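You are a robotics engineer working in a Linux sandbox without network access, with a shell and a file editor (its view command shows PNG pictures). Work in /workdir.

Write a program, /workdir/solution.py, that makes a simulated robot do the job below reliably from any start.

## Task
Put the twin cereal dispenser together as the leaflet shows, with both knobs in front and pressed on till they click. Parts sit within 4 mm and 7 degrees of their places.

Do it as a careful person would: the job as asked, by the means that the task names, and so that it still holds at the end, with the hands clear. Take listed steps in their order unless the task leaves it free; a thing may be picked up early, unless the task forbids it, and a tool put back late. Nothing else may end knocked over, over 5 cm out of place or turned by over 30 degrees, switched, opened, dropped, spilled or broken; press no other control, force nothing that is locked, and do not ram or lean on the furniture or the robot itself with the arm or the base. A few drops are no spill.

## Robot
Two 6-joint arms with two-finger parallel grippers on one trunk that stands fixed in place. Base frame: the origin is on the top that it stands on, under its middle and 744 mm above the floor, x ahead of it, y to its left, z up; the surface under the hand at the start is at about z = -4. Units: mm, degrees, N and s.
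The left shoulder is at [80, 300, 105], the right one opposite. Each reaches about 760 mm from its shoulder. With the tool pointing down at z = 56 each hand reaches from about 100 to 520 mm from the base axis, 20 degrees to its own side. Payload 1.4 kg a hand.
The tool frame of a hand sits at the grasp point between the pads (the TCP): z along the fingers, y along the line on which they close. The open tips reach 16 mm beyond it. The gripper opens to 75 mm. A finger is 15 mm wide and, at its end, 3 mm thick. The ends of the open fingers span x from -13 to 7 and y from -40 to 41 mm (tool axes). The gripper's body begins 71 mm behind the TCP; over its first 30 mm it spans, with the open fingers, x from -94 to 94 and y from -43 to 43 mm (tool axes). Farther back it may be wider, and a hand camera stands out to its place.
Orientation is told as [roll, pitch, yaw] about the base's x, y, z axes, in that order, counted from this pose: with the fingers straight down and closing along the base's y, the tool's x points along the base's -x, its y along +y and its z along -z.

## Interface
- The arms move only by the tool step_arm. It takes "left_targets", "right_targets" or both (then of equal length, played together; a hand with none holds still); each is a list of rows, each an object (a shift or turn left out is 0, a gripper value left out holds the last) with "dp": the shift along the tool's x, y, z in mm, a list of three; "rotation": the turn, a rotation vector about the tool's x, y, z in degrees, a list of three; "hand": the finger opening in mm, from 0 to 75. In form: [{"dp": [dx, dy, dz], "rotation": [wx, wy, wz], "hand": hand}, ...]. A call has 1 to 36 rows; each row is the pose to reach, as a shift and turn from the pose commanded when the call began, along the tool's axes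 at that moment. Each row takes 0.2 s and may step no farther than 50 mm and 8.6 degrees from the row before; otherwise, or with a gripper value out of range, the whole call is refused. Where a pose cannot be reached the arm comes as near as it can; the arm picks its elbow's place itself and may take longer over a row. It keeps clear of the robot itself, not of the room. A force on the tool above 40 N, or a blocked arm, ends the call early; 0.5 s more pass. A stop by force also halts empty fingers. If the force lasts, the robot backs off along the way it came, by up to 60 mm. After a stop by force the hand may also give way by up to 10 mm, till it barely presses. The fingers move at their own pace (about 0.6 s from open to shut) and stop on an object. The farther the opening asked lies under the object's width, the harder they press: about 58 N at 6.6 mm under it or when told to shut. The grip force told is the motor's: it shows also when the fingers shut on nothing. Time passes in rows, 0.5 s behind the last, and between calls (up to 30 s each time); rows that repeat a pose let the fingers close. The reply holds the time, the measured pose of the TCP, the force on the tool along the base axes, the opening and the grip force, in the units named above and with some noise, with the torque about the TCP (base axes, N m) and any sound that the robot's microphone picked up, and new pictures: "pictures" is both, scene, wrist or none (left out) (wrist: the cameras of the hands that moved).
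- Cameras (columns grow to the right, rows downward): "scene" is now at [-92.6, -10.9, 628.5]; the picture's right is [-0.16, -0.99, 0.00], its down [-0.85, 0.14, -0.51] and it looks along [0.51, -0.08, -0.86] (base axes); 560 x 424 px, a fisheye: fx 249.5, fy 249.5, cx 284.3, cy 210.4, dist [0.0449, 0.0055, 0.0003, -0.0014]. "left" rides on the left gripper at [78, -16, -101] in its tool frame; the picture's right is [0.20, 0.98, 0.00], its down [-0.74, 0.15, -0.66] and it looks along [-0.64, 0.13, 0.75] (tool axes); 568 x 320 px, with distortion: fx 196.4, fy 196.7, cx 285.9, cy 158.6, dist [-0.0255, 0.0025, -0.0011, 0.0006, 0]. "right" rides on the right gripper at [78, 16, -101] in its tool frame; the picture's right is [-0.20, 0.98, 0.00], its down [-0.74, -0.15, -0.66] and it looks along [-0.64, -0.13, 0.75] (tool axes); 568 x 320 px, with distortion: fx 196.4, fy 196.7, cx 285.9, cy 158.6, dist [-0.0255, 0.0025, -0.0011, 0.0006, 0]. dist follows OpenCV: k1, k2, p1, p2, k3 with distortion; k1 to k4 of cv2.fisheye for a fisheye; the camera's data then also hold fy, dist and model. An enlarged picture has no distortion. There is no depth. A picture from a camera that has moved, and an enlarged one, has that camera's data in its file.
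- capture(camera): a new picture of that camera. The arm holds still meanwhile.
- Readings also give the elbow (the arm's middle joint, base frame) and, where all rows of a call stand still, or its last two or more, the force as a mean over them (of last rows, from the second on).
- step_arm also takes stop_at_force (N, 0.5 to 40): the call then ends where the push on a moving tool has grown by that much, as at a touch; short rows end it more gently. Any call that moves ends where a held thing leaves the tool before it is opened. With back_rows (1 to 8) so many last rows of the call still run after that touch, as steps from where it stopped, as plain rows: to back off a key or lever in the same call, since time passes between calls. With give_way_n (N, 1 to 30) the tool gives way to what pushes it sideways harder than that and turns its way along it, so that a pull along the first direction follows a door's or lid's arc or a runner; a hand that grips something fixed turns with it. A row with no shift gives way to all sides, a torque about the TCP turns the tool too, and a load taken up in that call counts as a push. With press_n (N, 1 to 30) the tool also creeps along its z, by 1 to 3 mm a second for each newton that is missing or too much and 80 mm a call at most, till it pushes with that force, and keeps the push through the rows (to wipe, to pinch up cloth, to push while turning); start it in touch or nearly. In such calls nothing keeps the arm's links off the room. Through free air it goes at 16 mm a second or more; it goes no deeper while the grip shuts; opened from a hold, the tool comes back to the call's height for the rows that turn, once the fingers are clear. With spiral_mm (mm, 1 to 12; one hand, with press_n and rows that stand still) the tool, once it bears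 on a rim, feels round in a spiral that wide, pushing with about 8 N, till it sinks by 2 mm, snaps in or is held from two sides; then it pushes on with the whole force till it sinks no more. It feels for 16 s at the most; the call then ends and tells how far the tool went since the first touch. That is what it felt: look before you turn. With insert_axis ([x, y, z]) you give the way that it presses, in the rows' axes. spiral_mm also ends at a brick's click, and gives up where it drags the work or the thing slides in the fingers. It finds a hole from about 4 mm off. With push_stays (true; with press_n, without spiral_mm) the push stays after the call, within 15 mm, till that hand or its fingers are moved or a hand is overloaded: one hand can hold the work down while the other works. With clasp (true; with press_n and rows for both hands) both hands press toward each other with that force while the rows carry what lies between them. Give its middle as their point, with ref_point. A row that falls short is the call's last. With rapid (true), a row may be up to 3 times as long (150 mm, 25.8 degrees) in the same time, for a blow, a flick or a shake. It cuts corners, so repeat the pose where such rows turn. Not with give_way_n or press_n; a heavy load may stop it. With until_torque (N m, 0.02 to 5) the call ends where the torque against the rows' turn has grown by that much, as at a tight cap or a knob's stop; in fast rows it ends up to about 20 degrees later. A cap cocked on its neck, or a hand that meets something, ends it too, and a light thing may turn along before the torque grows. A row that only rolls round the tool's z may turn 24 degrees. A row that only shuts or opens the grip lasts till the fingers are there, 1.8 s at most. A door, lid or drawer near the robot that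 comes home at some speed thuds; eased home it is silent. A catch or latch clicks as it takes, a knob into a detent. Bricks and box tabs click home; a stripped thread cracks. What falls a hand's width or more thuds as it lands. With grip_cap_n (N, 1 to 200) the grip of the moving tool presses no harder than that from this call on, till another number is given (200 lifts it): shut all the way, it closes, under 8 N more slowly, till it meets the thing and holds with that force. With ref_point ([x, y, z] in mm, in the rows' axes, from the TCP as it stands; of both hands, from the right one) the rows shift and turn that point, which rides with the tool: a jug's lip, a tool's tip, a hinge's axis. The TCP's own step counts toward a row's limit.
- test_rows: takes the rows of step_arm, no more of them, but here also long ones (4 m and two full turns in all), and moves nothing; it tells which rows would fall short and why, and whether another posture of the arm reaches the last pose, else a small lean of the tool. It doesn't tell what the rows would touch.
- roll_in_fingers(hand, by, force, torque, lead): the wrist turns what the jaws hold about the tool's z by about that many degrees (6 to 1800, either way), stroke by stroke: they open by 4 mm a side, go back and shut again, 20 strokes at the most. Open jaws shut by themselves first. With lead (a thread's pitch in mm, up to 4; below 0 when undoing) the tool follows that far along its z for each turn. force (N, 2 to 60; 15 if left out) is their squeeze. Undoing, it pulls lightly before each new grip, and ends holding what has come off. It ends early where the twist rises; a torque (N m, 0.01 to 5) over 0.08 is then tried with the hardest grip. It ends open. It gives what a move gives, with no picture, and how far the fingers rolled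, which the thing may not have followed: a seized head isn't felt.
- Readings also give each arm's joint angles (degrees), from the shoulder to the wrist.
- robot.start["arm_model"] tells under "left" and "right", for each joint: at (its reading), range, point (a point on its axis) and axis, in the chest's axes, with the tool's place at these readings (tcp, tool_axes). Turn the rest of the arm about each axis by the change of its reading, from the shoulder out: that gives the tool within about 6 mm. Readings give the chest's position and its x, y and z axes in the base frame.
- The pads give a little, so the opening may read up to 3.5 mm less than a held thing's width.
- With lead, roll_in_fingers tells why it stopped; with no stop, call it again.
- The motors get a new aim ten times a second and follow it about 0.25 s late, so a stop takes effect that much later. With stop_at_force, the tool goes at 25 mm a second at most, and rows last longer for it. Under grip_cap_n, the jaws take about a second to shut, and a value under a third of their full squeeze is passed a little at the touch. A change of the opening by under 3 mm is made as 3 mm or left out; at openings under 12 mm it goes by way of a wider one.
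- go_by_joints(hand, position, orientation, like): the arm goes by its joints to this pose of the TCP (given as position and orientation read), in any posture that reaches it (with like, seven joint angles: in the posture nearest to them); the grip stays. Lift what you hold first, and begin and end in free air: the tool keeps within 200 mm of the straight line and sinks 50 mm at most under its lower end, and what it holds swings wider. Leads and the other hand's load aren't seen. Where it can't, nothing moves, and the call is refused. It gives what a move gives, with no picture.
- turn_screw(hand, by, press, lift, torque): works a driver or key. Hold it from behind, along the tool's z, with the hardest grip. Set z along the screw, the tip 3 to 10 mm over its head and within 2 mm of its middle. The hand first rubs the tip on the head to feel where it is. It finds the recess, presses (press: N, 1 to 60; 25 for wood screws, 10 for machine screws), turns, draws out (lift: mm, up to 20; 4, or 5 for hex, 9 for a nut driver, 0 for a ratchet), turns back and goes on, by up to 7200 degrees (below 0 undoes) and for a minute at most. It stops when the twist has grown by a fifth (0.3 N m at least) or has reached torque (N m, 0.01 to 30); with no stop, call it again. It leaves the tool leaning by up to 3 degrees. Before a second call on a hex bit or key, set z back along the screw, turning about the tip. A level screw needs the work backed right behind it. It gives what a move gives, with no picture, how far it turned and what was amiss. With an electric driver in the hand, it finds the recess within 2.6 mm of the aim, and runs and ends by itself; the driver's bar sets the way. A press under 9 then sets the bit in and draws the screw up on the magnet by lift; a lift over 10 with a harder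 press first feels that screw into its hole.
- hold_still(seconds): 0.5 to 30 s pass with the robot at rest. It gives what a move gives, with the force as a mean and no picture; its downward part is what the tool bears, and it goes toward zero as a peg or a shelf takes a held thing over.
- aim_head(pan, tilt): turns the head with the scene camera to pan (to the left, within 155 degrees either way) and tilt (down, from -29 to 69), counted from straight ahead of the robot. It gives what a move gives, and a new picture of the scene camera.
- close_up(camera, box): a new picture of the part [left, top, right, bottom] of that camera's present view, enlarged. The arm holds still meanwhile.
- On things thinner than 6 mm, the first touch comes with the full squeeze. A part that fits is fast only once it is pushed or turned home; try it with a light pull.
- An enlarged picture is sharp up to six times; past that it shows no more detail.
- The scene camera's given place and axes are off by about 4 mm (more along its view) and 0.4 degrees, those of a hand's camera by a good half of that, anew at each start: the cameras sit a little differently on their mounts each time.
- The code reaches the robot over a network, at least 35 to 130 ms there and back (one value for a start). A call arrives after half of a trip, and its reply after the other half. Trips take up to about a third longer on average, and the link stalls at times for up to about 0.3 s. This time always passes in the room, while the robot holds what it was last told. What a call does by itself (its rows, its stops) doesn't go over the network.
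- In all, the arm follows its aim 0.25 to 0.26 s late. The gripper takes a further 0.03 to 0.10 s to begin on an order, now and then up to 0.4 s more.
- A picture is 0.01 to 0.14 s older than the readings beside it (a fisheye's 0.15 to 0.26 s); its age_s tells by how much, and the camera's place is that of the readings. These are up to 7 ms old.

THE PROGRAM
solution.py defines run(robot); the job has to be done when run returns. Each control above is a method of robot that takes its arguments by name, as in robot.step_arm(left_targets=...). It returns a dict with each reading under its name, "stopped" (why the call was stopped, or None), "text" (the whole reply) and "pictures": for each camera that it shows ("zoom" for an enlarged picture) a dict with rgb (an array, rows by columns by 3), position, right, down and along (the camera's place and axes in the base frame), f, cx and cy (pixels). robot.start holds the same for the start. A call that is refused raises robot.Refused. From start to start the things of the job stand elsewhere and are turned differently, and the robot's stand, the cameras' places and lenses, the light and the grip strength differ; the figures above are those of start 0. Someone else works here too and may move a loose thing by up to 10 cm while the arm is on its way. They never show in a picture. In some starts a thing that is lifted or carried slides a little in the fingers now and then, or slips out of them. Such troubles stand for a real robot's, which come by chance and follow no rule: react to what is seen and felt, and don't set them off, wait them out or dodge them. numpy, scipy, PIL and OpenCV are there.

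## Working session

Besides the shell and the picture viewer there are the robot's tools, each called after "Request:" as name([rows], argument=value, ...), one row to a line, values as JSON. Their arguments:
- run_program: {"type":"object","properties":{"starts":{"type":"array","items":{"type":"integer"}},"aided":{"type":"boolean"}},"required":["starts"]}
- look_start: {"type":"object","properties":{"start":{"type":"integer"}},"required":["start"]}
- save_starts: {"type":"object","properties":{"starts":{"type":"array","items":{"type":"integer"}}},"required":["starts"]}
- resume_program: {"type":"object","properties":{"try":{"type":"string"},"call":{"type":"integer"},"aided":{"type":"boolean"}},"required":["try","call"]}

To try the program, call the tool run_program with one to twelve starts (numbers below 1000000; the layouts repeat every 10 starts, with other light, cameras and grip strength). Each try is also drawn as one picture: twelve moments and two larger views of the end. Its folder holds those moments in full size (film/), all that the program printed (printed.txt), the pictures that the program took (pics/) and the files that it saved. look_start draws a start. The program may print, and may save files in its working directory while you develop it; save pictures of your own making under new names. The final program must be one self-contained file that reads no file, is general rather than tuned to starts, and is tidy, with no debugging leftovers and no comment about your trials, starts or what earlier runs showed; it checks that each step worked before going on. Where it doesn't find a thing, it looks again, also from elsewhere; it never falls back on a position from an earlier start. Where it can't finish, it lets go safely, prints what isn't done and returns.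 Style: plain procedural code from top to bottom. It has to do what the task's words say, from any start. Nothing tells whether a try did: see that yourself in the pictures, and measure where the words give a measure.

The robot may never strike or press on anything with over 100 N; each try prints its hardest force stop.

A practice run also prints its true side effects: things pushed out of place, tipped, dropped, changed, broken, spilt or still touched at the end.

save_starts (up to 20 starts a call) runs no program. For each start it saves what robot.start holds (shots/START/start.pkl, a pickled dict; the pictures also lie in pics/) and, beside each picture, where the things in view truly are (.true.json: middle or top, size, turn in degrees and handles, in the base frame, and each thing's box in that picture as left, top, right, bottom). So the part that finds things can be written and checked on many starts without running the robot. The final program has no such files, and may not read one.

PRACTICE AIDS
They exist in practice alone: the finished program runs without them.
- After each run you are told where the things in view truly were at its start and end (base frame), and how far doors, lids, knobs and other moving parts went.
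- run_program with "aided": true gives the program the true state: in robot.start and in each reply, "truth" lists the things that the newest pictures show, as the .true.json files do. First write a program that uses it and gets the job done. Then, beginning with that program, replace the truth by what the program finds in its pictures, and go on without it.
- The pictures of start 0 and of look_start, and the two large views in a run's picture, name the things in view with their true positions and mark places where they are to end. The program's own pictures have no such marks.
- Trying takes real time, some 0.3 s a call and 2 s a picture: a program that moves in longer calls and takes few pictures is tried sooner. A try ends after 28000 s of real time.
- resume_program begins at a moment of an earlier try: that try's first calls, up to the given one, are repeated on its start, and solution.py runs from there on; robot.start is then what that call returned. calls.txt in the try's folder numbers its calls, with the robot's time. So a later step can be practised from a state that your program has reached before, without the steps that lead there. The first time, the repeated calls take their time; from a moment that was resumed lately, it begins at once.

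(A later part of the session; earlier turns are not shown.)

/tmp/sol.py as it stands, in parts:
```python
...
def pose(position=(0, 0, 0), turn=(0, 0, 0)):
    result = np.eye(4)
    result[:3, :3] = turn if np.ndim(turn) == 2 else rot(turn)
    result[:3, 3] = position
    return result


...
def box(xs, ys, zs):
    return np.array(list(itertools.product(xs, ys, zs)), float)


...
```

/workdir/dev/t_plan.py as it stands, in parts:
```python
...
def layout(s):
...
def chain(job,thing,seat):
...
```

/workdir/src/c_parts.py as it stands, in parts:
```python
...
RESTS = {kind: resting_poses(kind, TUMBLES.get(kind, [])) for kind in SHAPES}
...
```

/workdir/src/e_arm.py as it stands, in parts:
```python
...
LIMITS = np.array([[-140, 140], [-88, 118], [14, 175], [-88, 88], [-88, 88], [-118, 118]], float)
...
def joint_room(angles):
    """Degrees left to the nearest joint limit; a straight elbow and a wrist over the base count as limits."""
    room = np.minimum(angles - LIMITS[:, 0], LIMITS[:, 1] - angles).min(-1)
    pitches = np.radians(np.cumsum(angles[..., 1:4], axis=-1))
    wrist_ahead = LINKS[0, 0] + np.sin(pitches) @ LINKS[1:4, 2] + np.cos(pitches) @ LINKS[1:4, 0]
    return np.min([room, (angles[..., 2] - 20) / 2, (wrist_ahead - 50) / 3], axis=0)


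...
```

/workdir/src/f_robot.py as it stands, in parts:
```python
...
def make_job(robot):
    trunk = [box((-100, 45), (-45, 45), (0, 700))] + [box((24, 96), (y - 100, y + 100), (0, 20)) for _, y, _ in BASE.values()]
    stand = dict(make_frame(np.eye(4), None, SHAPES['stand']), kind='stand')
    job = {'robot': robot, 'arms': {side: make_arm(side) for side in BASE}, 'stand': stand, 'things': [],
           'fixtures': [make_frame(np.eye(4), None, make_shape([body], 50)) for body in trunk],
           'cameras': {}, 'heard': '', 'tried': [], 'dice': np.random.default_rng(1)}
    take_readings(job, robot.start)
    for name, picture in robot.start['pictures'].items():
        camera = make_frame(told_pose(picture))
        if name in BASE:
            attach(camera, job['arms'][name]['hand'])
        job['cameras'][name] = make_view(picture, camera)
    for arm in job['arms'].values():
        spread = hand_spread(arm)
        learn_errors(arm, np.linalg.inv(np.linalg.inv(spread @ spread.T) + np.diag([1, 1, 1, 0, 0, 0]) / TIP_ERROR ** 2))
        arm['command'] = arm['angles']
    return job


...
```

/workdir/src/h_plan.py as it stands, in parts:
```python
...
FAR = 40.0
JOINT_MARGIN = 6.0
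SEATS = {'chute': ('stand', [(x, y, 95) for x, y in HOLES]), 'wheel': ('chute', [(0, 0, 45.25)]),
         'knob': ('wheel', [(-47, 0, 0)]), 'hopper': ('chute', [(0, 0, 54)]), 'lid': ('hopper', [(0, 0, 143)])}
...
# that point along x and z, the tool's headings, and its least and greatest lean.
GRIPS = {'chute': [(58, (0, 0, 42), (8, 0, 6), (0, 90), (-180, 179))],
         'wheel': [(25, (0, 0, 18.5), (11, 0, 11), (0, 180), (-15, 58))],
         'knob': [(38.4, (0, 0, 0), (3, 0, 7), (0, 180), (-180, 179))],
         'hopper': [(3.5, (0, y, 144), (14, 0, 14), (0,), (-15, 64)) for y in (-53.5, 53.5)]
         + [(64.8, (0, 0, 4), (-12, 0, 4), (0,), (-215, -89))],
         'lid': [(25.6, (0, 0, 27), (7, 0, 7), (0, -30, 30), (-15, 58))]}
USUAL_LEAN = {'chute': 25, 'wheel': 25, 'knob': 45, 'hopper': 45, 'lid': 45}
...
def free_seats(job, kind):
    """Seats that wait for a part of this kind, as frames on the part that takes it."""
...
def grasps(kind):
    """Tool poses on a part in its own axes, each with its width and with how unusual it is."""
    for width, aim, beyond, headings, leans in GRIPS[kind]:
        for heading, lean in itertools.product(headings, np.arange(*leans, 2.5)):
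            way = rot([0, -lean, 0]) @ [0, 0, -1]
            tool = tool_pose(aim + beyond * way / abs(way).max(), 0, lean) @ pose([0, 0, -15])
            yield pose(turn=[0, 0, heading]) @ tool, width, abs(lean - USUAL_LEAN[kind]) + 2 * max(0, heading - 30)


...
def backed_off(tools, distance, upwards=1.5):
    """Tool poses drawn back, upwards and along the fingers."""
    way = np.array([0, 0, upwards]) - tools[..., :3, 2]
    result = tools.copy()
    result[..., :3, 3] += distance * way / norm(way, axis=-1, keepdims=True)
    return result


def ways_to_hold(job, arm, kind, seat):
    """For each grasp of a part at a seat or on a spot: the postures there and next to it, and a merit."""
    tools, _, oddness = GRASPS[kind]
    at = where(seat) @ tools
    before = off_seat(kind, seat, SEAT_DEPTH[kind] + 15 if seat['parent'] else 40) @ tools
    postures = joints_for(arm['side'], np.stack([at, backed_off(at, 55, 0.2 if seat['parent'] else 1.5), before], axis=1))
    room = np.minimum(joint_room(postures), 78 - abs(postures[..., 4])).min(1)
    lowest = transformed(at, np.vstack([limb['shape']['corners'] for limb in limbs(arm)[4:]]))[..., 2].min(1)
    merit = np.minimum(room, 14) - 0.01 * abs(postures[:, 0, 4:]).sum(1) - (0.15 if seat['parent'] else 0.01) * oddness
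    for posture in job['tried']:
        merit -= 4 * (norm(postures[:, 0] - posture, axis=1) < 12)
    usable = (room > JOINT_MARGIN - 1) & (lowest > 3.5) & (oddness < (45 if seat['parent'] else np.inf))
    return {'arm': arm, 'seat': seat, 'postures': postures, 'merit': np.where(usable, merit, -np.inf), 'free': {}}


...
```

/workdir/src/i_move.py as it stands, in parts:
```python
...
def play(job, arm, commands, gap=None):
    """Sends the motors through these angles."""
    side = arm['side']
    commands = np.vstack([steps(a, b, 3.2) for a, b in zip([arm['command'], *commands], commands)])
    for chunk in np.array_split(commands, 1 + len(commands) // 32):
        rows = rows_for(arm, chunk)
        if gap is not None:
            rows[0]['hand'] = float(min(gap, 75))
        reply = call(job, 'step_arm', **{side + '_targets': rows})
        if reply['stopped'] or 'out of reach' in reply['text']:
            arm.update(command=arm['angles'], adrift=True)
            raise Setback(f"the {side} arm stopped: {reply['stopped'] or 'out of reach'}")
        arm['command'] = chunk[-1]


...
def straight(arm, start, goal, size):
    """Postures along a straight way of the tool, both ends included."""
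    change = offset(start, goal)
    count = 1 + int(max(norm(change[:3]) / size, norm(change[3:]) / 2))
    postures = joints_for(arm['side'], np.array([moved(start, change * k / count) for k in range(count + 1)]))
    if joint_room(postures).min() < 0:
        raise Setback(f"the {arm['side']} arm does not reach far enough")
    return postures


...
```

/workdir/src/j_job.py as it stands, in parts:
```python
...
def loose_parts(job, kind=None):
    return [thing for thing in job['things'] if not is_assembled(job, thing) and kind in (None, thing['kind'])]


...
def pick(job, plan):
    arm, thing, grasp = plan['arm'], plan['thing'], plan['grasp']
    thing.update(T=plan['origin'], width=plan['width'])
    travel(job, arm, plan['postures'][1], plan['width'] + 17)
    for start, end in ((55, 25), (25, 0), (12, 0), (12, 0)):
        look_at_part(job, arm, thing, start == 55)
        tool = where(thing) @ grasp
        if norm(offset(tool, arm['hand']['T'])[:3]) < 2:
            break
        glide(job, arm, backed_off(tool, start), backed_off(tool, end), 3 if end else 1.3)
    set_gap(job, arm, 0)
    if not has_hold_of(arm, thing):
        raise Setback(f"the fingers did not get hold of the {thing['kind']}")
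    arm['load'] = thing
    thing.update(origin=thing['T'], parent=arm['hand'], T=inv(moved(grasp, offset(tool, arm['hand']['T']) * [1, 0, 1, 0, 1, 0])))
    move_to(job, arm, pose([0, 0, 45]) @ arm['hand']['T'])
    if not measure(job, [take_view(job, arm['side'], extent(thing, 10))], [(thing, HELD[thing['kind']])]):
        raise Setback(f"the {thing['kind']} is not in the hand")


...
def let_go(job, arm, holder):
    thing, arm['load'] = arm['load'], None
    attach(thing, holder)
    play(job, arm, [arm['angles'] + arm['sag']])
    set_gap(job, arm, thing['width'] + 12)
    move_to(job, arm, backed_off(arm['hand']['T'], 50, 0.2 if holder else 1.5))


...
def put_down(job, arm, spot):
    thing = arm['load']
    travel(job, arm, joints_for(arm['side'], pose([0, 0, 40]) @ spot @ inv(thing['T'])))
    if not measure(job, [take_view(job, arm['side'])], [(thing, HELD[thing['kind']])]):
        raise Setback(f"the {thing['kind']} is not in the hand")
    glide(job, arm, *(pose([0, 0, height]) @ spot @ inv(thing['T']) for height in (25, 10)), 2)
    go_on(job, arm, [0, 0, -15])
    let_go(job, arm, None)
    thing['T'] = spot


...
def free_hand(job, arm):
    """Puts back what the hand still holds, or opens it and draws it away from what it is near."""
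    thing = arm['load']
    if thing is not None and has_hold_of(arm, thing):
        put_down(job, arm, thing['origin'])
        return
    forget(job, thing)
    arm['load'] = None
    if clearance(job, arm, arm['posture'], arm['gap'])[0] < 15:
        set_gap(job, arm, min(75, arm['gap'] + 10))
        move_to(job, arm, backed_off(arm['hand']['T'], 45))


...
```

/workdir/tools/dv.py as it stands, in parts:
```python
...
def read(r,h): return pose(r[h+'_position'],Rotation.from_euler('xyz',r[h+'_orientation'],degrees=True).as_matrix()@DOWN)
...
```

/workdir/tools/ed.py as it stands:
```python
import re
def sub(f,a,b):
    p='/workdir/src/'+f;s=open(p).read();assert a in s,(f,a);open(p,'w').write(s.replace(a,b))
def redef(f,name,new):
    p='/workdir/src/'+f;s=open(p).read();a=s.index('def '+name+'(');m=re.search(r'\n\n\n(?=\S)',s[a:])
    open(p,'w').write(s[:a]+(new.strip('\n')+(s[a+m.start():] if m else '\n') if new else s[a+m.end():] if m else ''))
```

View /workdir/v/a.png

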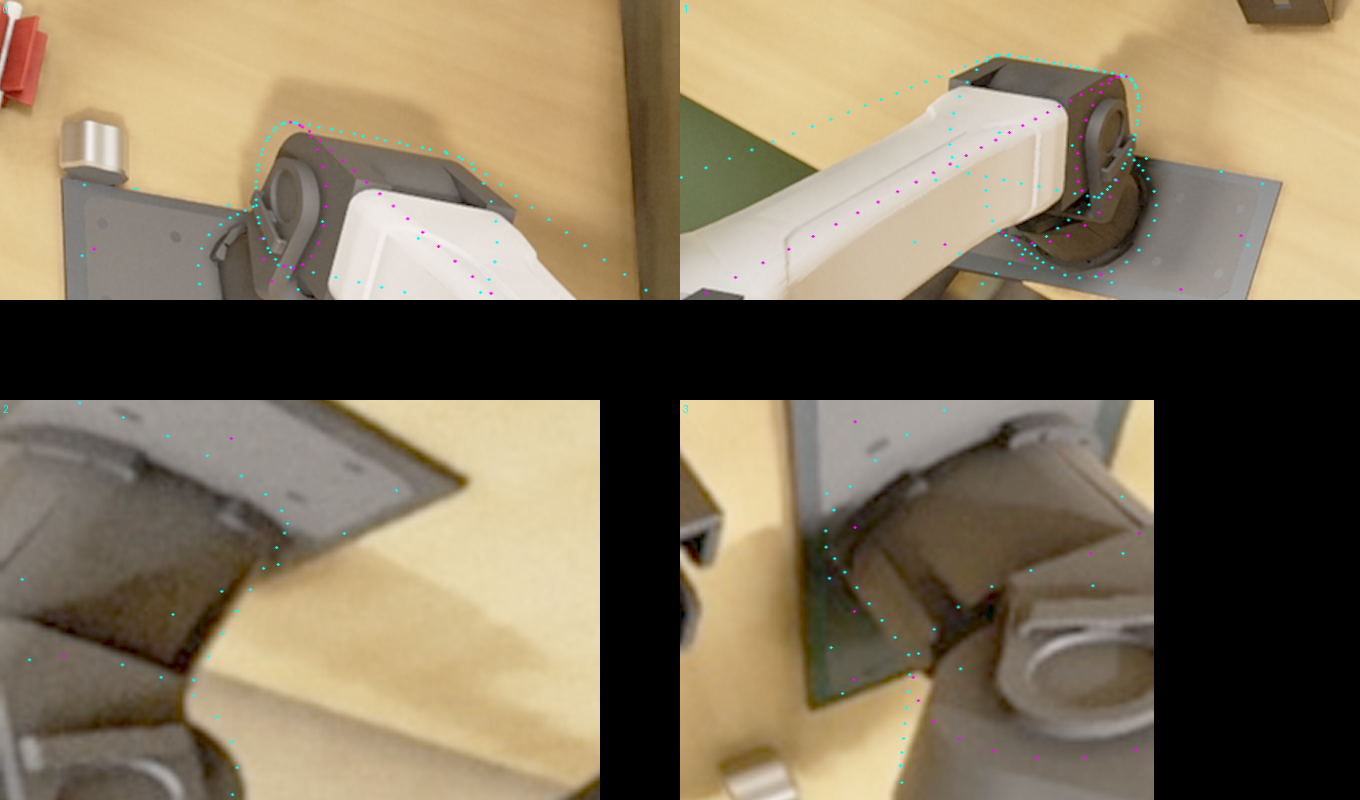

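```bash
cd /workdir && python3 - <<'E'
exec(open('tools/ed.py').read())
sub('f_robot.py',"box((24, 96), (y - 100, y + 100), (0, 20))","box((18, 100), (y - 108, y + 108), (0, 5))")
sub('h_plan.py',"(0, 90), (-180, 179))],\n","(0, 90), (-180, 179))]\n         + [(3.3, (-14, y, 56), (0, 0, 8), (0, 90), (-10, 11)) for y in (-27.4, 27.4)],\n")
sub('h_plan.py',"""            yield pose(turn=[0, 0, heading]) @ tool, width, abs(lean - USUAL_LEAN[kind]) + 2 * max(0, heading - 30)""",
"""            oddness = abs(lean - USUAL_LEAN[kind]) + max(0, heading - 30) + abs(width - GRIPS[kind][0][0])
            yield pose(turn=[0, 0, heading]) @ tool, width, oddness""")
sub('h_plan.py',"else 40) @ tools","else LIFT) @ tools");sub('h_plan.py',"backed_off(at, 55,","backed_off(at, STAND_OFF,")
sub('h_plan.py',"JOINT_MARGIN = 6.0\n","STAND_OFF = 45.0\nLIFT = 30.0\nJOINT_MARGIN = 6.0\n")
sub('h_plan.py',"""    room = np.minimum(joint_room(postures), 78 - abs(postures[..., 4])).min(1)
""","""    room = np.minimum(joint_room(postures - arm['errors'][3:9]) + [2, 6, 6], 78 - abs(postures[..., 4])).min(1)
""")
sub('i_move.py',"""    side = arm['side']
    commands = np.vstack([steps""","""    side, commands = arm['side'], np.clip(commands, *LIMITS.T)
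    commands = np.vstack([steps""")
sub('i_move.py',"joint_room(postures).min() < 0:","joint_room(postures - arm['errors'][3:9]).min() < -3:")
sub('j_job.py',"((55, 25), (25, 0), (12, 0), (12, 0))","((STAND_OFF, 25), (25, 0), (12, 0), (12, 0))");sub('j_job.py',"start == 55","start == STAND_OFF")
sub('j_job.py',"pose([0, 0, 45]) @ arm","pose([0, 0, LIFT]) @ arm");sub('j_job.py',"pose([0, 0, 40]) @ spot","pose([0, 0, LIFT]) @ spot")
sub('j_job.py',"backed_off(arm['hand']['T'], 50,","backed_off(arm['hand']['T'], STAND_OFF,");sub('j_job.py',"backed_off(arm['hand']['T'], 45)","backed_off(arm['hand']['T'], STAND_OFF)")
E
cat > dev/t3.py <<'E'
__name__='x';exec(open('/workdir/dev/t_plan.py').read())
rng=np.random.default_rng(0);job=layout(0)
for kind in SEATS:
    for j in range(2):
        seat=free_seats(job,kind)[0];thing=max(loose_parts(job,kind),key=lambda t:t['T'][1,3])
        if j==0:
          for i,rest in enumerate(RESTS[kind]):
            t0=time.time();o=[]
            if kind=='lid' and i: continue
            for h in (0,80,180):
                thing.update(T=pose([*rng.uniform((200,100),(215,170)),0],[0,0,h])@rest,parent=None);o.append(chain(job,thing,seat))
            print(kind,i,*o,'%ds'%(time.time()-t0),flush=True)
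        thing.update(T=seat['T'],parent=seat['parent'])
E
(python3 dev/t3.py > /tmp/t3.txt 2>&1 &) ; python3 dev/t_plan.py; sleep 200; cat /tmp/t3.txt
```

```text
0 C l25/7 l27/6 W l25/8 l27/7 K l45/7 l45/7 H l45/8 l55/5 L l21/7 r60/6 0s
1 C l14/0 l25/7 W l45/0 l29/6 K l45/6 r45/7 H l45/8 r52/6 L l21/8 r60/6 0s
2 C l25/8 r25/-4 W l25/8 l29/6 K l45/7 r-10/0>l45/7 H l45/8 r57/5 L l21/8 r58/7 5s
3 C l25/8 l10/2>l25/8 W l29/5 r37/6 K l45/8 r45/7 H l45/8 r55/6 L l21/8 r60/4 2s
4 C l22/8 r25/7 W l27/7 r32/6 K l45/6 r-14/2>r45/7 H l45/8 r47/7 L l21/8 r60/7 3s
5 C r47/1>l25/8 r27/7 W l14/-4 r35/6 K l45/6 r22/4 H l47/7 r50/7 L l21/7 r60/3 2s
6 C l25/8 l25/7 W l25/8 l29/7 K l45/7 r-27/1>l45/8 H l45/8 l62/4 L l21/7 r60/6 4s
7 C l-14/2>l14/6 r35/6 W l25/8 l27/5 K l45/7 r35/2 H l45/8 l47/3 L l21/7 r60/7 3s
8 C l32/7 l25/0 W l40/1 l27/2 K l45/8 r10/3>r45/7 H l45/8 r59/5 L l21/7 r58/-4 4s
9 C l-7/0>l25/7 l27/6 W l20/7 l25/7 K l45/7 r37/0 H l45/8 l52/5 L l47/8 l21/8 3s
chute 0 l25/7 l25/8 l25/8 0s
chute 1 r110/-8>l50/3 l50/3 l-92/-15>l-42/0>l25/7 48s
chute 2 r-87/-17>l-37/0>l14/7 l110/-9>l70/-4>l-47/0>l25/8 l50/0>l25/7 63s
chute 3 FAIL FAIL FAIL 105s
wheel 0 l25/8 r25/3>l22/7 r5/0>l25/7 3s
knob 0 l45/7 r45/3>l42/6 r0/1>l25/4 6s
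knob 1 l50/5 l50/4 l52/5 0s
```

```bash
cd /workdir && ls && wc -l src/*.py && cat tools/mk.sh && cat dev/m0.py && cat dev/wrap.py && cat /tmp/t3.txt | tail -30
```

```text
dev
pics
runs
shots
solution.py
src
start0
tools
v
   63 src/a_geom.py
   72 src/b_shapes.py
   64 src/c_parts.py
  180 src/d_fit.py
   90 src/e_arm.py
  130 src/f_robot.py
  159 src/g_find.py
  194 src/h_plan.py
  143 src/i_move.py
  295 src/j_job.py
 1390 total
#!/bin/bash
# mk.sh main.py [rundir call]
cd /workdir; cat src/*.py > /tmp/sol.py
grep -q '^def run(' /tmp/sol.py && echo "final_run=run" >> /tmp/sol.py
cat dev/wrap.py >> /tmp/sol.py
if [ -n "$2" ]; then python3 -c "
import pickle,base64
L=pickle.load(open('runs/$2/log.pkl','rb'))
print('STATE,CAMS=pickle.loads(base64.b64decode(%r))'%base64.b64encode(pickle.dumps((L['ck'][$3],{n:dict(p,rgb=None,size=p['rgb'].shape[:2]) for n,p in L['start']['pictures'].items()}))))" >> /tmp/sol.py; fi
cat $1 >> /tmp/sol.py; python3 -c "exec(open('/tmp/sol.py').read())" && cp /tmp/sol.py solution.py
def dev_run(robot): final_run(robot)

# ======== DEV
import pickle,time,traceback,base64,os
np.set_printoptions(precision=2,suppress=True,linewidth=200)
DEV=dict(n=0,t=0,log=[],notes=[],fits=[],ck={},truth=None)
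def note(*a):
    DEV['notes'].append('%d %.0fs '%(DEV['n'],DEV['t'])+' '.join('%.2f'%x if isinstance(x,float) else str(x) for x in a))
_call=call
def call(job,control,**k):
    DEV['n']+=1;r=_call(job,control,**k);DEV['t']=r.get('time',DEV['t']);DEV['job']=job
    for p in r.get('pictures',{}).values(): p['n']=DEV['n']
    DEV['log'].append((DEV['n'],control,k,{a:b for a,b in r.items() if a!='pictures'},{h:dict(command=a['command'],angles=a['angles'],sag=a['sag'].copy(),errors=a['errors'].copy()) for h,a in job['arms'].items()}))
    extra={a:b for a,b in r.items() if 'sound' in a or 'heard' in a}
    if r['stopped'] or extra: note('REPLY',control,r['stopped'],extra)
    return r
def snap(job):
    ev=everything(job);ix=lambda f:next((i for i,g in enumerate(ev) if g is f),None)
    return dict(things=[{**{k:v for k,v in t.items() if k not in('shape','view','parent','seat')},'parent':ix(t['parent'])} for t in job['things']],
        arms={h:{k:(ix(v) if k=='load' else np.copy(v) if isinstance(v,np.ndarray) else v) for k,v in a.items() if k not in('hand','fingers','links')} for h,a in job['arms'].items()},
        cams={n:v['camera']['T'] for n,v in job['cameras'].items()},fix=[(f['T'],f['shape']['bodies']) for f in job['fixtures']])
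def restore(job,s):
    job['things']=[dict(t,shape=SHAPES[t['kind']]) for t in s['things']];ev=everything(job)
    for t in job['things']: t['parent']=None if t['parent'] is None else ev[t['parent']]
    for h,a in job['arms'].items():
        a.update({k:np.copy(v) if isinstance(v,np.ndarray) else v for k,v in s['arms'][h].items()});a['load']=None if a['load'] is None else ev[a['load']];place_arm(a)
    for n,T in s['cams'].items(): job['cameras'][n]['camera']['T']=T
    job['fixtures']=[make_frame(T,None,make_shape(b,200)) for T,b in s['fix']]
def checkpoint(job,name): DEV['ck'][DEV['n']]=snap(job);note('CHECKPOINT',name)
def packview(job,v):
    return dict({k:v[k] for k in('f','fy','cx','cy','dist','model','n') if k in v},cam=next(n for n,c in job['cameras'].items() if c['camera'] is v['camera']),jpg=cv2.imencode('.jpg',np.asarray(v['rgb']),[1,96])[1])
_measure=measure
def measure(job,views,subjects,*a,**k):
    s0=snap(job);H={h:x['hand']['T'] for h,x in job['arms'].items()};T0=subjects[0][0]['T']
    ok=_measure(job,views,subjects,*a,**k)
    DEV['fits'].append(dict(n=DEV['n'],views=[packview(job,v) for v in views],before=s0,after=snap(job),subjects=[(next((i for i,t in enumerate(job['things']) if t is f),None),sp) for f,sp in subjects],ok=ok))
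    note('  measure',subjects[0][0]['kind'],ok,float(DEV['found'][0]),'d',offset(T0,subjects[0][0]['T']).round(1),*[(h[0]+str(offset(H[h],x['hand']['T']).round(1))) for h,x in job['arms'].items() if x['hand']['T'] is not H[h]])
    return ok
_fit=fit
def fit(views,frames,free,*a,**k):
    T0=free[0][0]['T'];r=_fit(views,frames,free,*a,**k);DEV['found']=r[0]
    if free[0][0]['shape'] is None: note('  camfit',r[0],offset(T0,free[0][0]['T']))
    return r
_best_fit=best_fit
def best_fit(job,view,thing,*a):
    r=_best_fit(job,view,thing,*a)
    if view.get('n')==DEV['n']: note('  best_fit',thing['kind'],float(r),thing['T'][:3,3].round(),round(bearing(thing['T'][:,0])),thing['T'][2,:3].round())
    return r
_glide=glide
def glide(job,arm,start,goal,tol):
    n=DEV['n'];_glide(job,arm,start,goal,tol);note('  glide',DEV['n']-n,(arm['hand']['T']-goal)[:3,3],'sag',arm['sag'])
_set_gap=set_gap
def set_gap(job,arm,gap,*a,**k):
    _set_gap(job,arm,gap,*a,**k);note('  gap',gap,arm['gap'])
def vs_truth(job):
    for t in job['robot'].start.get('truth',[])[:11]:
        n=t['name'].split()[-1];G=pose(t['centre'][:2]+[RESTS[n][0][2,3]],[0,0,t['yaw']+90])@pose([9.4 if n=='wheel' else 0,0,0])
        e=min((offset(G,where(x)) for x in job['things'] if x['kind']==n),key=lambda e:norm(e[:3]),default=None)
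        if e is None or norm(e[:3])>14 or abs(wrapped(e[5],period(n,RESTS[n][0])))>6: note('WRONG',n,t['centre'],e)
def run(robot):
    t0=time.time()
    try: dev_run(robot)
    except Exception: note('EXC',traceback.format_exc()[-900:])
    finally:
        note('real %.0f cpu %.0f'%(time.time()-t0,time.process_time()))
        open('notes.txt','w').write('\n'.join(DEV['notes'])+'\n')
        pickle.dump(dict(start=DEV.get('start',robot.start),**{k:DEV[k] for k in('log','fits','ck')}),open('log.pkl','wb'))
        print('\n'.join(l for l in DEV['notes'] if any(w in l for w in('EXC','WRONG')))[-700:])
import types
def resume(robot):
    st=robot.start;robot_=types.SimpleNamespace(start=dict(st,pictures={n:dict(p,rgb=np.zeros(p['size']+(3,),np.uint8)) for n,p in CAMS.items()}))
    DEV['start']=robot_.start;job=make_job(robot_);job['robot']=robot;restore(job,STATE);take_readings(job,st);return job
chute 0 l25/7 l25/8 l25/8 0s
chute 1 r110/-8>l50/3 l50/3 l-92/-15>l-42/0>l25/7 48s
chute 2 r-87/-17>l-37/0>l14/7 l110/-9>l70/-4>l-47/0>l25/8 l50/0>l25/7 63s
chute 3 FAIL FAIL FAIL 105s
wheel 0 l25/8 r25/3>l22/7 r5/0>l25/7 3s
knob 0 l45/7 r45/3>l42/6 r0/1>l25/4 6s
knob 1 l50/5 l50/4 l52/5 0s
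knob 2 l-40/-3>l45/6 l-40/-4>l45/7 l-87/-3>l-40/-6>l45/7 21s
hopper 0 l45/7 l45/8 l45/7 0s
```

```bash
cd /workdir && cat src/j_job.py
```

```text
# ---------------------------------------------------------------- the job

HELD = {'chute': [2, 0.7, 3.5, 0.7, 2.5, 0.7], 'wheel': [2, 0.7, 3.5, 3, 2.5, 0.7], 'knob': [2, 0.7, 3.5, 3, 1.5, 0.4],
        'hopper': [3, 2, 3.5, 1.5, 2, 0.7], 'lid': [2, 0.7, 3.5, 0.7, 2.5, 2]}
NUDGES = ((0.0, 0), (0.0, 0), (-1.6, 0), (1.6, 0), (0, 1.5), (0, -1.5), (-3.2, 0), (3.2, 0))
SEATED = {'stand': [1, 1, 0, 0, 0, 0.5], 'chute': [0.8, 0.8, 0.4, 0.5, 0.5, 1.2], 'wheel': [1.2, 0.5, 0.4, 10, 0.7, 0.7],
          'knob': [2, 0.4, 0.4, 10, 1, 1], 'hopper': [1, 1, 1, 1, 1, 1.5], 'lid': [1.5, 1.5, 1.5, 1.5, 1.5, 1.5]}


def loose_parts(job, kind=None):
    return [thing for thing in job['things'] if not is_assembled(job, thing) and kind in (None, thing['kind'])]


def missing(job, kind):
    return 2 - sum(thing['kind'] == kind for thing in job['things'])


def forget(job, thing):
    job['things'] = [other for other in job['things'] if other is not thing]


def seek_stand(job):
    found = search(dict(job, things=loose_parts(job)), survey(job), 'scene', 'stand', 1, RESTS['stand'])
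    if not found:
        raise Setback('the stand is not to be seen')
    job['stand'].update(found[0])


def seek_parts(job, name, views, tumbled=True):
    for kind in ('chute', 'wheel', 'hopper', 'lid', 'knob'):
        if missing(job, kind):
            job['things'] += search(job, views, name, kind, missing(job, kind), RESTS[kind][:None if tumbled else 1])


def aim_head(job, pan, tilt):
    picture = call(job, 'aim_head', pan=pan, tilt=tilt)['pictures']['scene']
    job['cameras']['scene'] = make_view(picture, make_frame(pose([0, 0, 4]) @ told_pose(picture)))
    return take_view(job, 'scene')


def fence_in(job):
    """Keeps the arms off the walls at the table's ends, and off what stands at its back."""
    T, near, right, left = table_outline(job, [aim_head(job, pan, 45) for pan in (-90, 90)])
    note('table', bearing(T[:, 0]), near, right, left)
    for xs, ys in (((near + 670, 1500), (-1500, 1500)), ((-1500, 1500), (-1500, right + 10)), ((-1500, 1500), (left - 10, 1500))):
        job['fixtures'].append(make_frame(T, None, make_shape([box(xs, ys, (0, 1200))], 300)))


def find_everything(job):
    """Finds the stand and the parts from the head, and levels the head's camera on them."""
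    for arm in job['arms'].values():
        move_to(job, arm, tool_pose(arm['hand']['T'][:3, 3] + [0, 0, 110], 0, 30), 15)
        park(job, arm)
    head = aim_head(job, 10, 55)['camera']
    seek_stand(job)
    job['things'].append(job['stand'])
    seek_parts(job, 'scene', survey(job), False)
    free = [(head, [0, 0, 8, 0.4, 0.4, 0.4])] + [(thing, [4, 4, 0, 0, 0, 2]) for thing in job['things']]
    for _ in range(4):
        fit([thing['view'] for thing in job['things']], job['things'], free, everything(job), 0)


def is_still_there(job, thing):
    """Looks at a thing from the head, unless most of it is hidden from there."""
    wide = job['cameras']['scene']
    if len(visible_edges(wide, thing, everything(job))[0]) <= 0.35 * len(visible_edges(wide, thing)[0]):
        return True
    return best_fit(job, take_view(job, 'scene', extent(thing, 12)), thing, [thing['T']], 3, 5) > RECOGNISED


def take_stock(job, kind):
    """Checks that all is where it was, and seeks what is not: a part of this kind also with the hands' cameras."""
    for arm in job['arms'].values():
        park(job, arm)
    for thing in loose_parts(job):
        if not is_still_there(job, thing):
            forget(job, thing)
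    if not is_still_there(job, job['stand']):
        seek_stand(job)
    if len(job['things']) <= 2 * len(SEATS):
        seek_parts(job, 'scene', survey(job))
    for y, x in itertools.product((-330, -90, 150, 390, 600), (480, 260)):
        arm = job['arms']['left' if y > 0 else 'right']
        if not loose_parts(job, kind) and watch(job, arm, np.array([x, y, 0]), (280, 400), (50, 80)):
            seek_parts(job, arm['side'], [take_view(job, arm['side'])])
            park(job, arm)


def calibrate(job, arm):
    """Learns where the hand's camera sits and how far the arm is from its readings."""
    side, stand = arm['side'], job['stand']
    camera = job['cameras'][side]['camera']
    for rises in ((40, 55), (15, 30)):
        watch(job, arm, apply(stand['T'], [-40, 0, 60]), (300, 400), rises)
        view = take_view(job, side, apply(arm['hand']['T'], box((-20, 8), (-55, 55), (-25, 20))))
        fit([view], arm['fingers'], [(camera, [2.5, 2.5, 3.5, 0.15, 0.15, 0.15])], arm['fingers'], 120)
        view = take_view(job, side)
        for _ in range(2):
            measure(job, [view], [(stand, np.zeros(6))], 300)


def look_at_part(job, arm, thing, wide):
    views = [take_view(job, arm['side'], extent(thing, 14))]
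    if wide and 'dist' not in views[0]:
        views.append(take_view(job, arm['side']))
    if not measure(job, views, [(thing, on_table(thing['T'], 3, 5))]):
        raise Setback(f"a {thing['kind']} is not where it was")


def has_hold_of(arm, thing):
    return max(thing['width'] - 5, 1.2) < arm['gap'] < thing['width'] + 3


def pick(job, plan):
    arm, thing, grasp = plan['arm'], plan['thing'], plan['grasp']
    thing.update(T=plan['origin'], width=plan['width'])
    travel(job, arm, plan['postures'][1], plan['width'] + 17)
    for start, end in ((STAND_OFF, 25), (25, 0), (12, 0), (12, 0)):
        look_at_part(job, arm, thing, start == STAND_OFF)
        tool = where(thing) @ grasp
        if norm(offset(tool, arm['hand']['T'])[:3]) < 2:
            break
        glide(job, arm, backed_off(tool, start), backed_off(tool, end), 3 if end else 1.3)
    set_gap(job, arm, 0)
    if not has_hold_of(arm, thing):
        raise Setback(f"the fingers did not get hold of the {thing['kind']}")
    arm['load'] = thing
    thing.update(origin=thing['T'], parent=arm['hand'], T=inv(moved(grasp, offset(tool, arm['hand']['T']) * [1, 0, 1, 0, 1, 0])))
    move_to(job, arm, pose([0, 0, LIFT]) @ arm['hand']['T'])
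    if not measure(job, [take_view(job, arm['side'], extent(thing, 10))], [(thing, HELD[thing['kind']])]):
        raise Setback(f"the {thing['kind']} is not in the hand")


def look_at_seat(job, thing, seat, cameras):
    """Measures a part and what it is to sit on; gives how it lies to its seat."""
    mouth = apply(off_seat(thing['kind'], seat, SEAT_DEPTH[thing['kind']]), box(*[(-55, 55)] * 3))
    views = [take_view(job, name, np.vstack([mouth, extent(thing, 6)])) for name in cameras]
    holders = [(holder, SEATED[holder['kind']]) for holder in lineage(seat['parent'])]
    if not any(measure(job, views, [(thing, doubt * np.array(HELD[thing['kind']]))] + holders) for doubt in (1, 2.5)):
        raise Setback(f"the {thing['kind']} is not to be seen at its seat")
    return offset(where(seat), where(thing))


def line_up(job, arm, thing, seat, cameras):
    """Brings the held part just before its seat, till the pictures show it in line."""
    kind = thing['kind']
    for distance in SEAT_DEPTH[kind] + np.array([10, 3, 3, 3, 3]):
        start, goal = (off_seat(kind, seat, d) @ inv(thing['T']) for d in (distance + 9, distance))
        glide(job, arm, start, goal, 0.5 if distance < SEAT_DEPTH[kind] + 5 else 2)
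        look_at_seat(job, thing, seat, cameras)
        miss = offset(off_seat(kind, seat, SEAT_DEPTH[kind] + 3), where(thing))
        note('line_up', kind, miss)
        if norm(np.delete(miss[:3], 0 if kind == 'knob' else 2)) < 0.7 and norm(miss[:3]) < 2 and norm(miss[3:]) < 1.2:
            return


def let_go(job, arm, holder):
    thing, arm['load'] = arm['load'], None
    attach(thing, holder)
    play(job, arm, [arm['angles'] + arm['sag']])
    set_gap(job, arm, thing['width'] + 12)
    move_to(job, arm, backed_off(arm['hand']['T'], STAND_OFF, 0.2 if holder else 1.5))


def press_on(job, arm, knob):
    """Pushes the knob ever harder, and downwards too so that the stand stays put, till it clicks."""
    rest, start = arm['angles'] + arm['sag'], where(knob)[:3, 3]
    lead = lead_for_force(arm, start, job['stand']['T'][:3, :3] @ [1, 0, -0.9])
    for force in range(6, 29, 2):
        if 'snap' in job['heard'] or norm(where(knob)[:3, 3] - start) > 12:
            break
        play(job, arm, [rest + force * lead] * 3)
        note('press', force, where(knob)[:3, 3] - start, arm['force'])
    play(job, arm, steps(arm['command'], rest, 1))


def insert(job, arm, thing, seat, cameras):
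    """Lines the part up and puts it in; where it does not go in, tries again a little aside."""
    kind = thing['kind']
    axis = 0 if kind == 'knob' else 2
    for nudge in NUDGES:
        line_up(job, arm, thing, dict(seat, T=seat['T'] @ pose(np.insert(nudge, axis, 0))), cameras)
        checkpoint(job, 'lined')
        job['heard'] = ''
        inwards = (where(seat) - off_seat(kind, seat, 1))[:3, 3]
        go_on(job, arm, inwards * (SEAT_DEPTH[kind] + 8))
        note('down', kind, offset(where(seat), where(thing)), arm['force'])
        short = abs(look_at_seat(job, thing, seat, cameras)[axis])
        note('short', short)
        if short < (5 if kind == 'knob' else 3):
            return
        move_to(job, arm, pose(-inwards * (SEAT_DEPTH[kind] + 12 - short)) @ arm['hand']['T'])
    raise Setback(f'the {kind} does not go in')


def place(job, plan):
    arm, thing, seat = plan['arm'], plan['thing'], plan['seat']
    kind, cameras = thing['kind'], [arm['side']]
    travel(job, arm, joints_for(arm['side'], off_seat(kind, seat, SEAT_DEPTH[kind] + 20) @ inv(thing['T'])))
    if kind in ('hopper', 'lid'):
        cameras.append('scene')
        if watch(job, job['arms'][OTHER[arm['side']]], where(seat)[:3, 3], (240, 360), (0, 35)):
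            cameras.append(OTHER[arm['side']])
    look_at_seat(job, thing, seat, cameras)
    insert(job, arm, thing, seat, cameras)
    if kind == 'knob':
        press_on(job, arm, thing)
    let_go(job, arm, seat['parent'])
    miss = look_at_seat(job, thing, seat, cameras)
    note('seated', kind, miss)
    thing['T'] = moved(seat['T'], miss * ([1, 0, 0, 1, 0, 0] if kind in ('wheel', 'knob') else [1, 1, 0, 0, 0, 1]))


def put_down(job, arm, spot):
    thing = arm['load']
    travel(job, arm, joints_for(arm['side'], pose([0, 0, LIFT]) @ spot @ inv(thing['T'])))
    if not measure(job, [take_view(job, arm['side'])], [(thing, HELD[thing['kind']])]):
        raise Setback(f"the {thing['kind']} is not in the hand")
    glide(job, arm, *(pose([0, 0, height]) @ spot @ inv(thing['T']) for height in (25, 10)), 2)
    go_on(job, arm, [0, 0, -15])
    let_go(job, arm, None)
    thing['T'] = spot


def install(job, kind):
    """Takes one more part of this kind a step nearer to its seat."""
    take_stock(job, kind)
    if not loose_parts(job, kind):
        raise Setback(f'no loose {kind} is to be seen')
    seat = free_seats(job, kind)[0]
    side = apply(inv(job['stand']['T']), where(seat)[:3, 3])[1]
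    thing = max(loose_parts(job, kind), key=lambda thing: side * thing['T'][1, 3])
    plan = plan_next_move(job, thing, seat)
    note('plan', kind, plan['arm']['side'], plan['merit'], np.degrees(np.arccos(-plan['grasp'][2, 2])), thing['T'][:2, 3].round(), where(plan['seat'])[:3, 3].round())
    job['tried'].append(plan['postures'][0])
    pick(job, plan)
    if plan['seat']['parent']:
        place(job, plan)
    else:
        put_down(job, plan['arm'], plan['seat']['T'])


def free_hand(job, arm):
    """Puts back what the hand still holds, or opens it and draws it away from what it is near."""
    thing = arm['load']
    if thing is not None and has_hold_of(arm, thing):
        put_down(job, arm, thing['origin'])
        return
    forget(job, thing)
    arm['load'] = None
    if clearance(job, arm, arm['posture'], arm['gap'])[0] < 15:
        set_gap(job, arm, min(75, arm['gap'] + 10))
        move_to(job, arm, backed_off(arm['hand']['T'], STAND_OFF))


def assemble(job, kind):
    """Seats both parts of a kind, beginning anew after a setback."""
    job['tried'] = []
    for _ in range(12):
        try:
            for arm in job['arms'].values():
                free_hand(job, arm)
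            checkpoint(job, kind)
            install(job, kind)
        except Setback as setback:
            note('SETBACK', setback)
            print(f'Trying again: {setback}.')
            call(job, 'hold_still', seconds=2)
        if not free_seats(job, kind):
            return
    raise Setback(f'a {kind} could not be seated')


def run(robot):
    job = make_job(robot)
    to_do = list(SEATS)
    try:
        fence_in(job)
        find_everything(job)
        vs_truth(job)
        for arm in job['arms'].values():
            calibrate(job, arm)
            park(job, arm)
        while to_do:
            assemble(job, to_do[0])
            to_do.pop(0)
    except (Setback, robot.Refused) as trouble:
        note('SETBACK final', trouble)
        print(f"Not done: the {'s, '.join(to_do)}s, as {trouble}.")
    for step, arm in itertools.product((free_hand, park), job['arms'].values()):
        try:
            step(job, arm)
        except (Setback, robot.Refused) as trouble:
            print(f"The {arm['side']} hand is not clear: {trouble}.")
```

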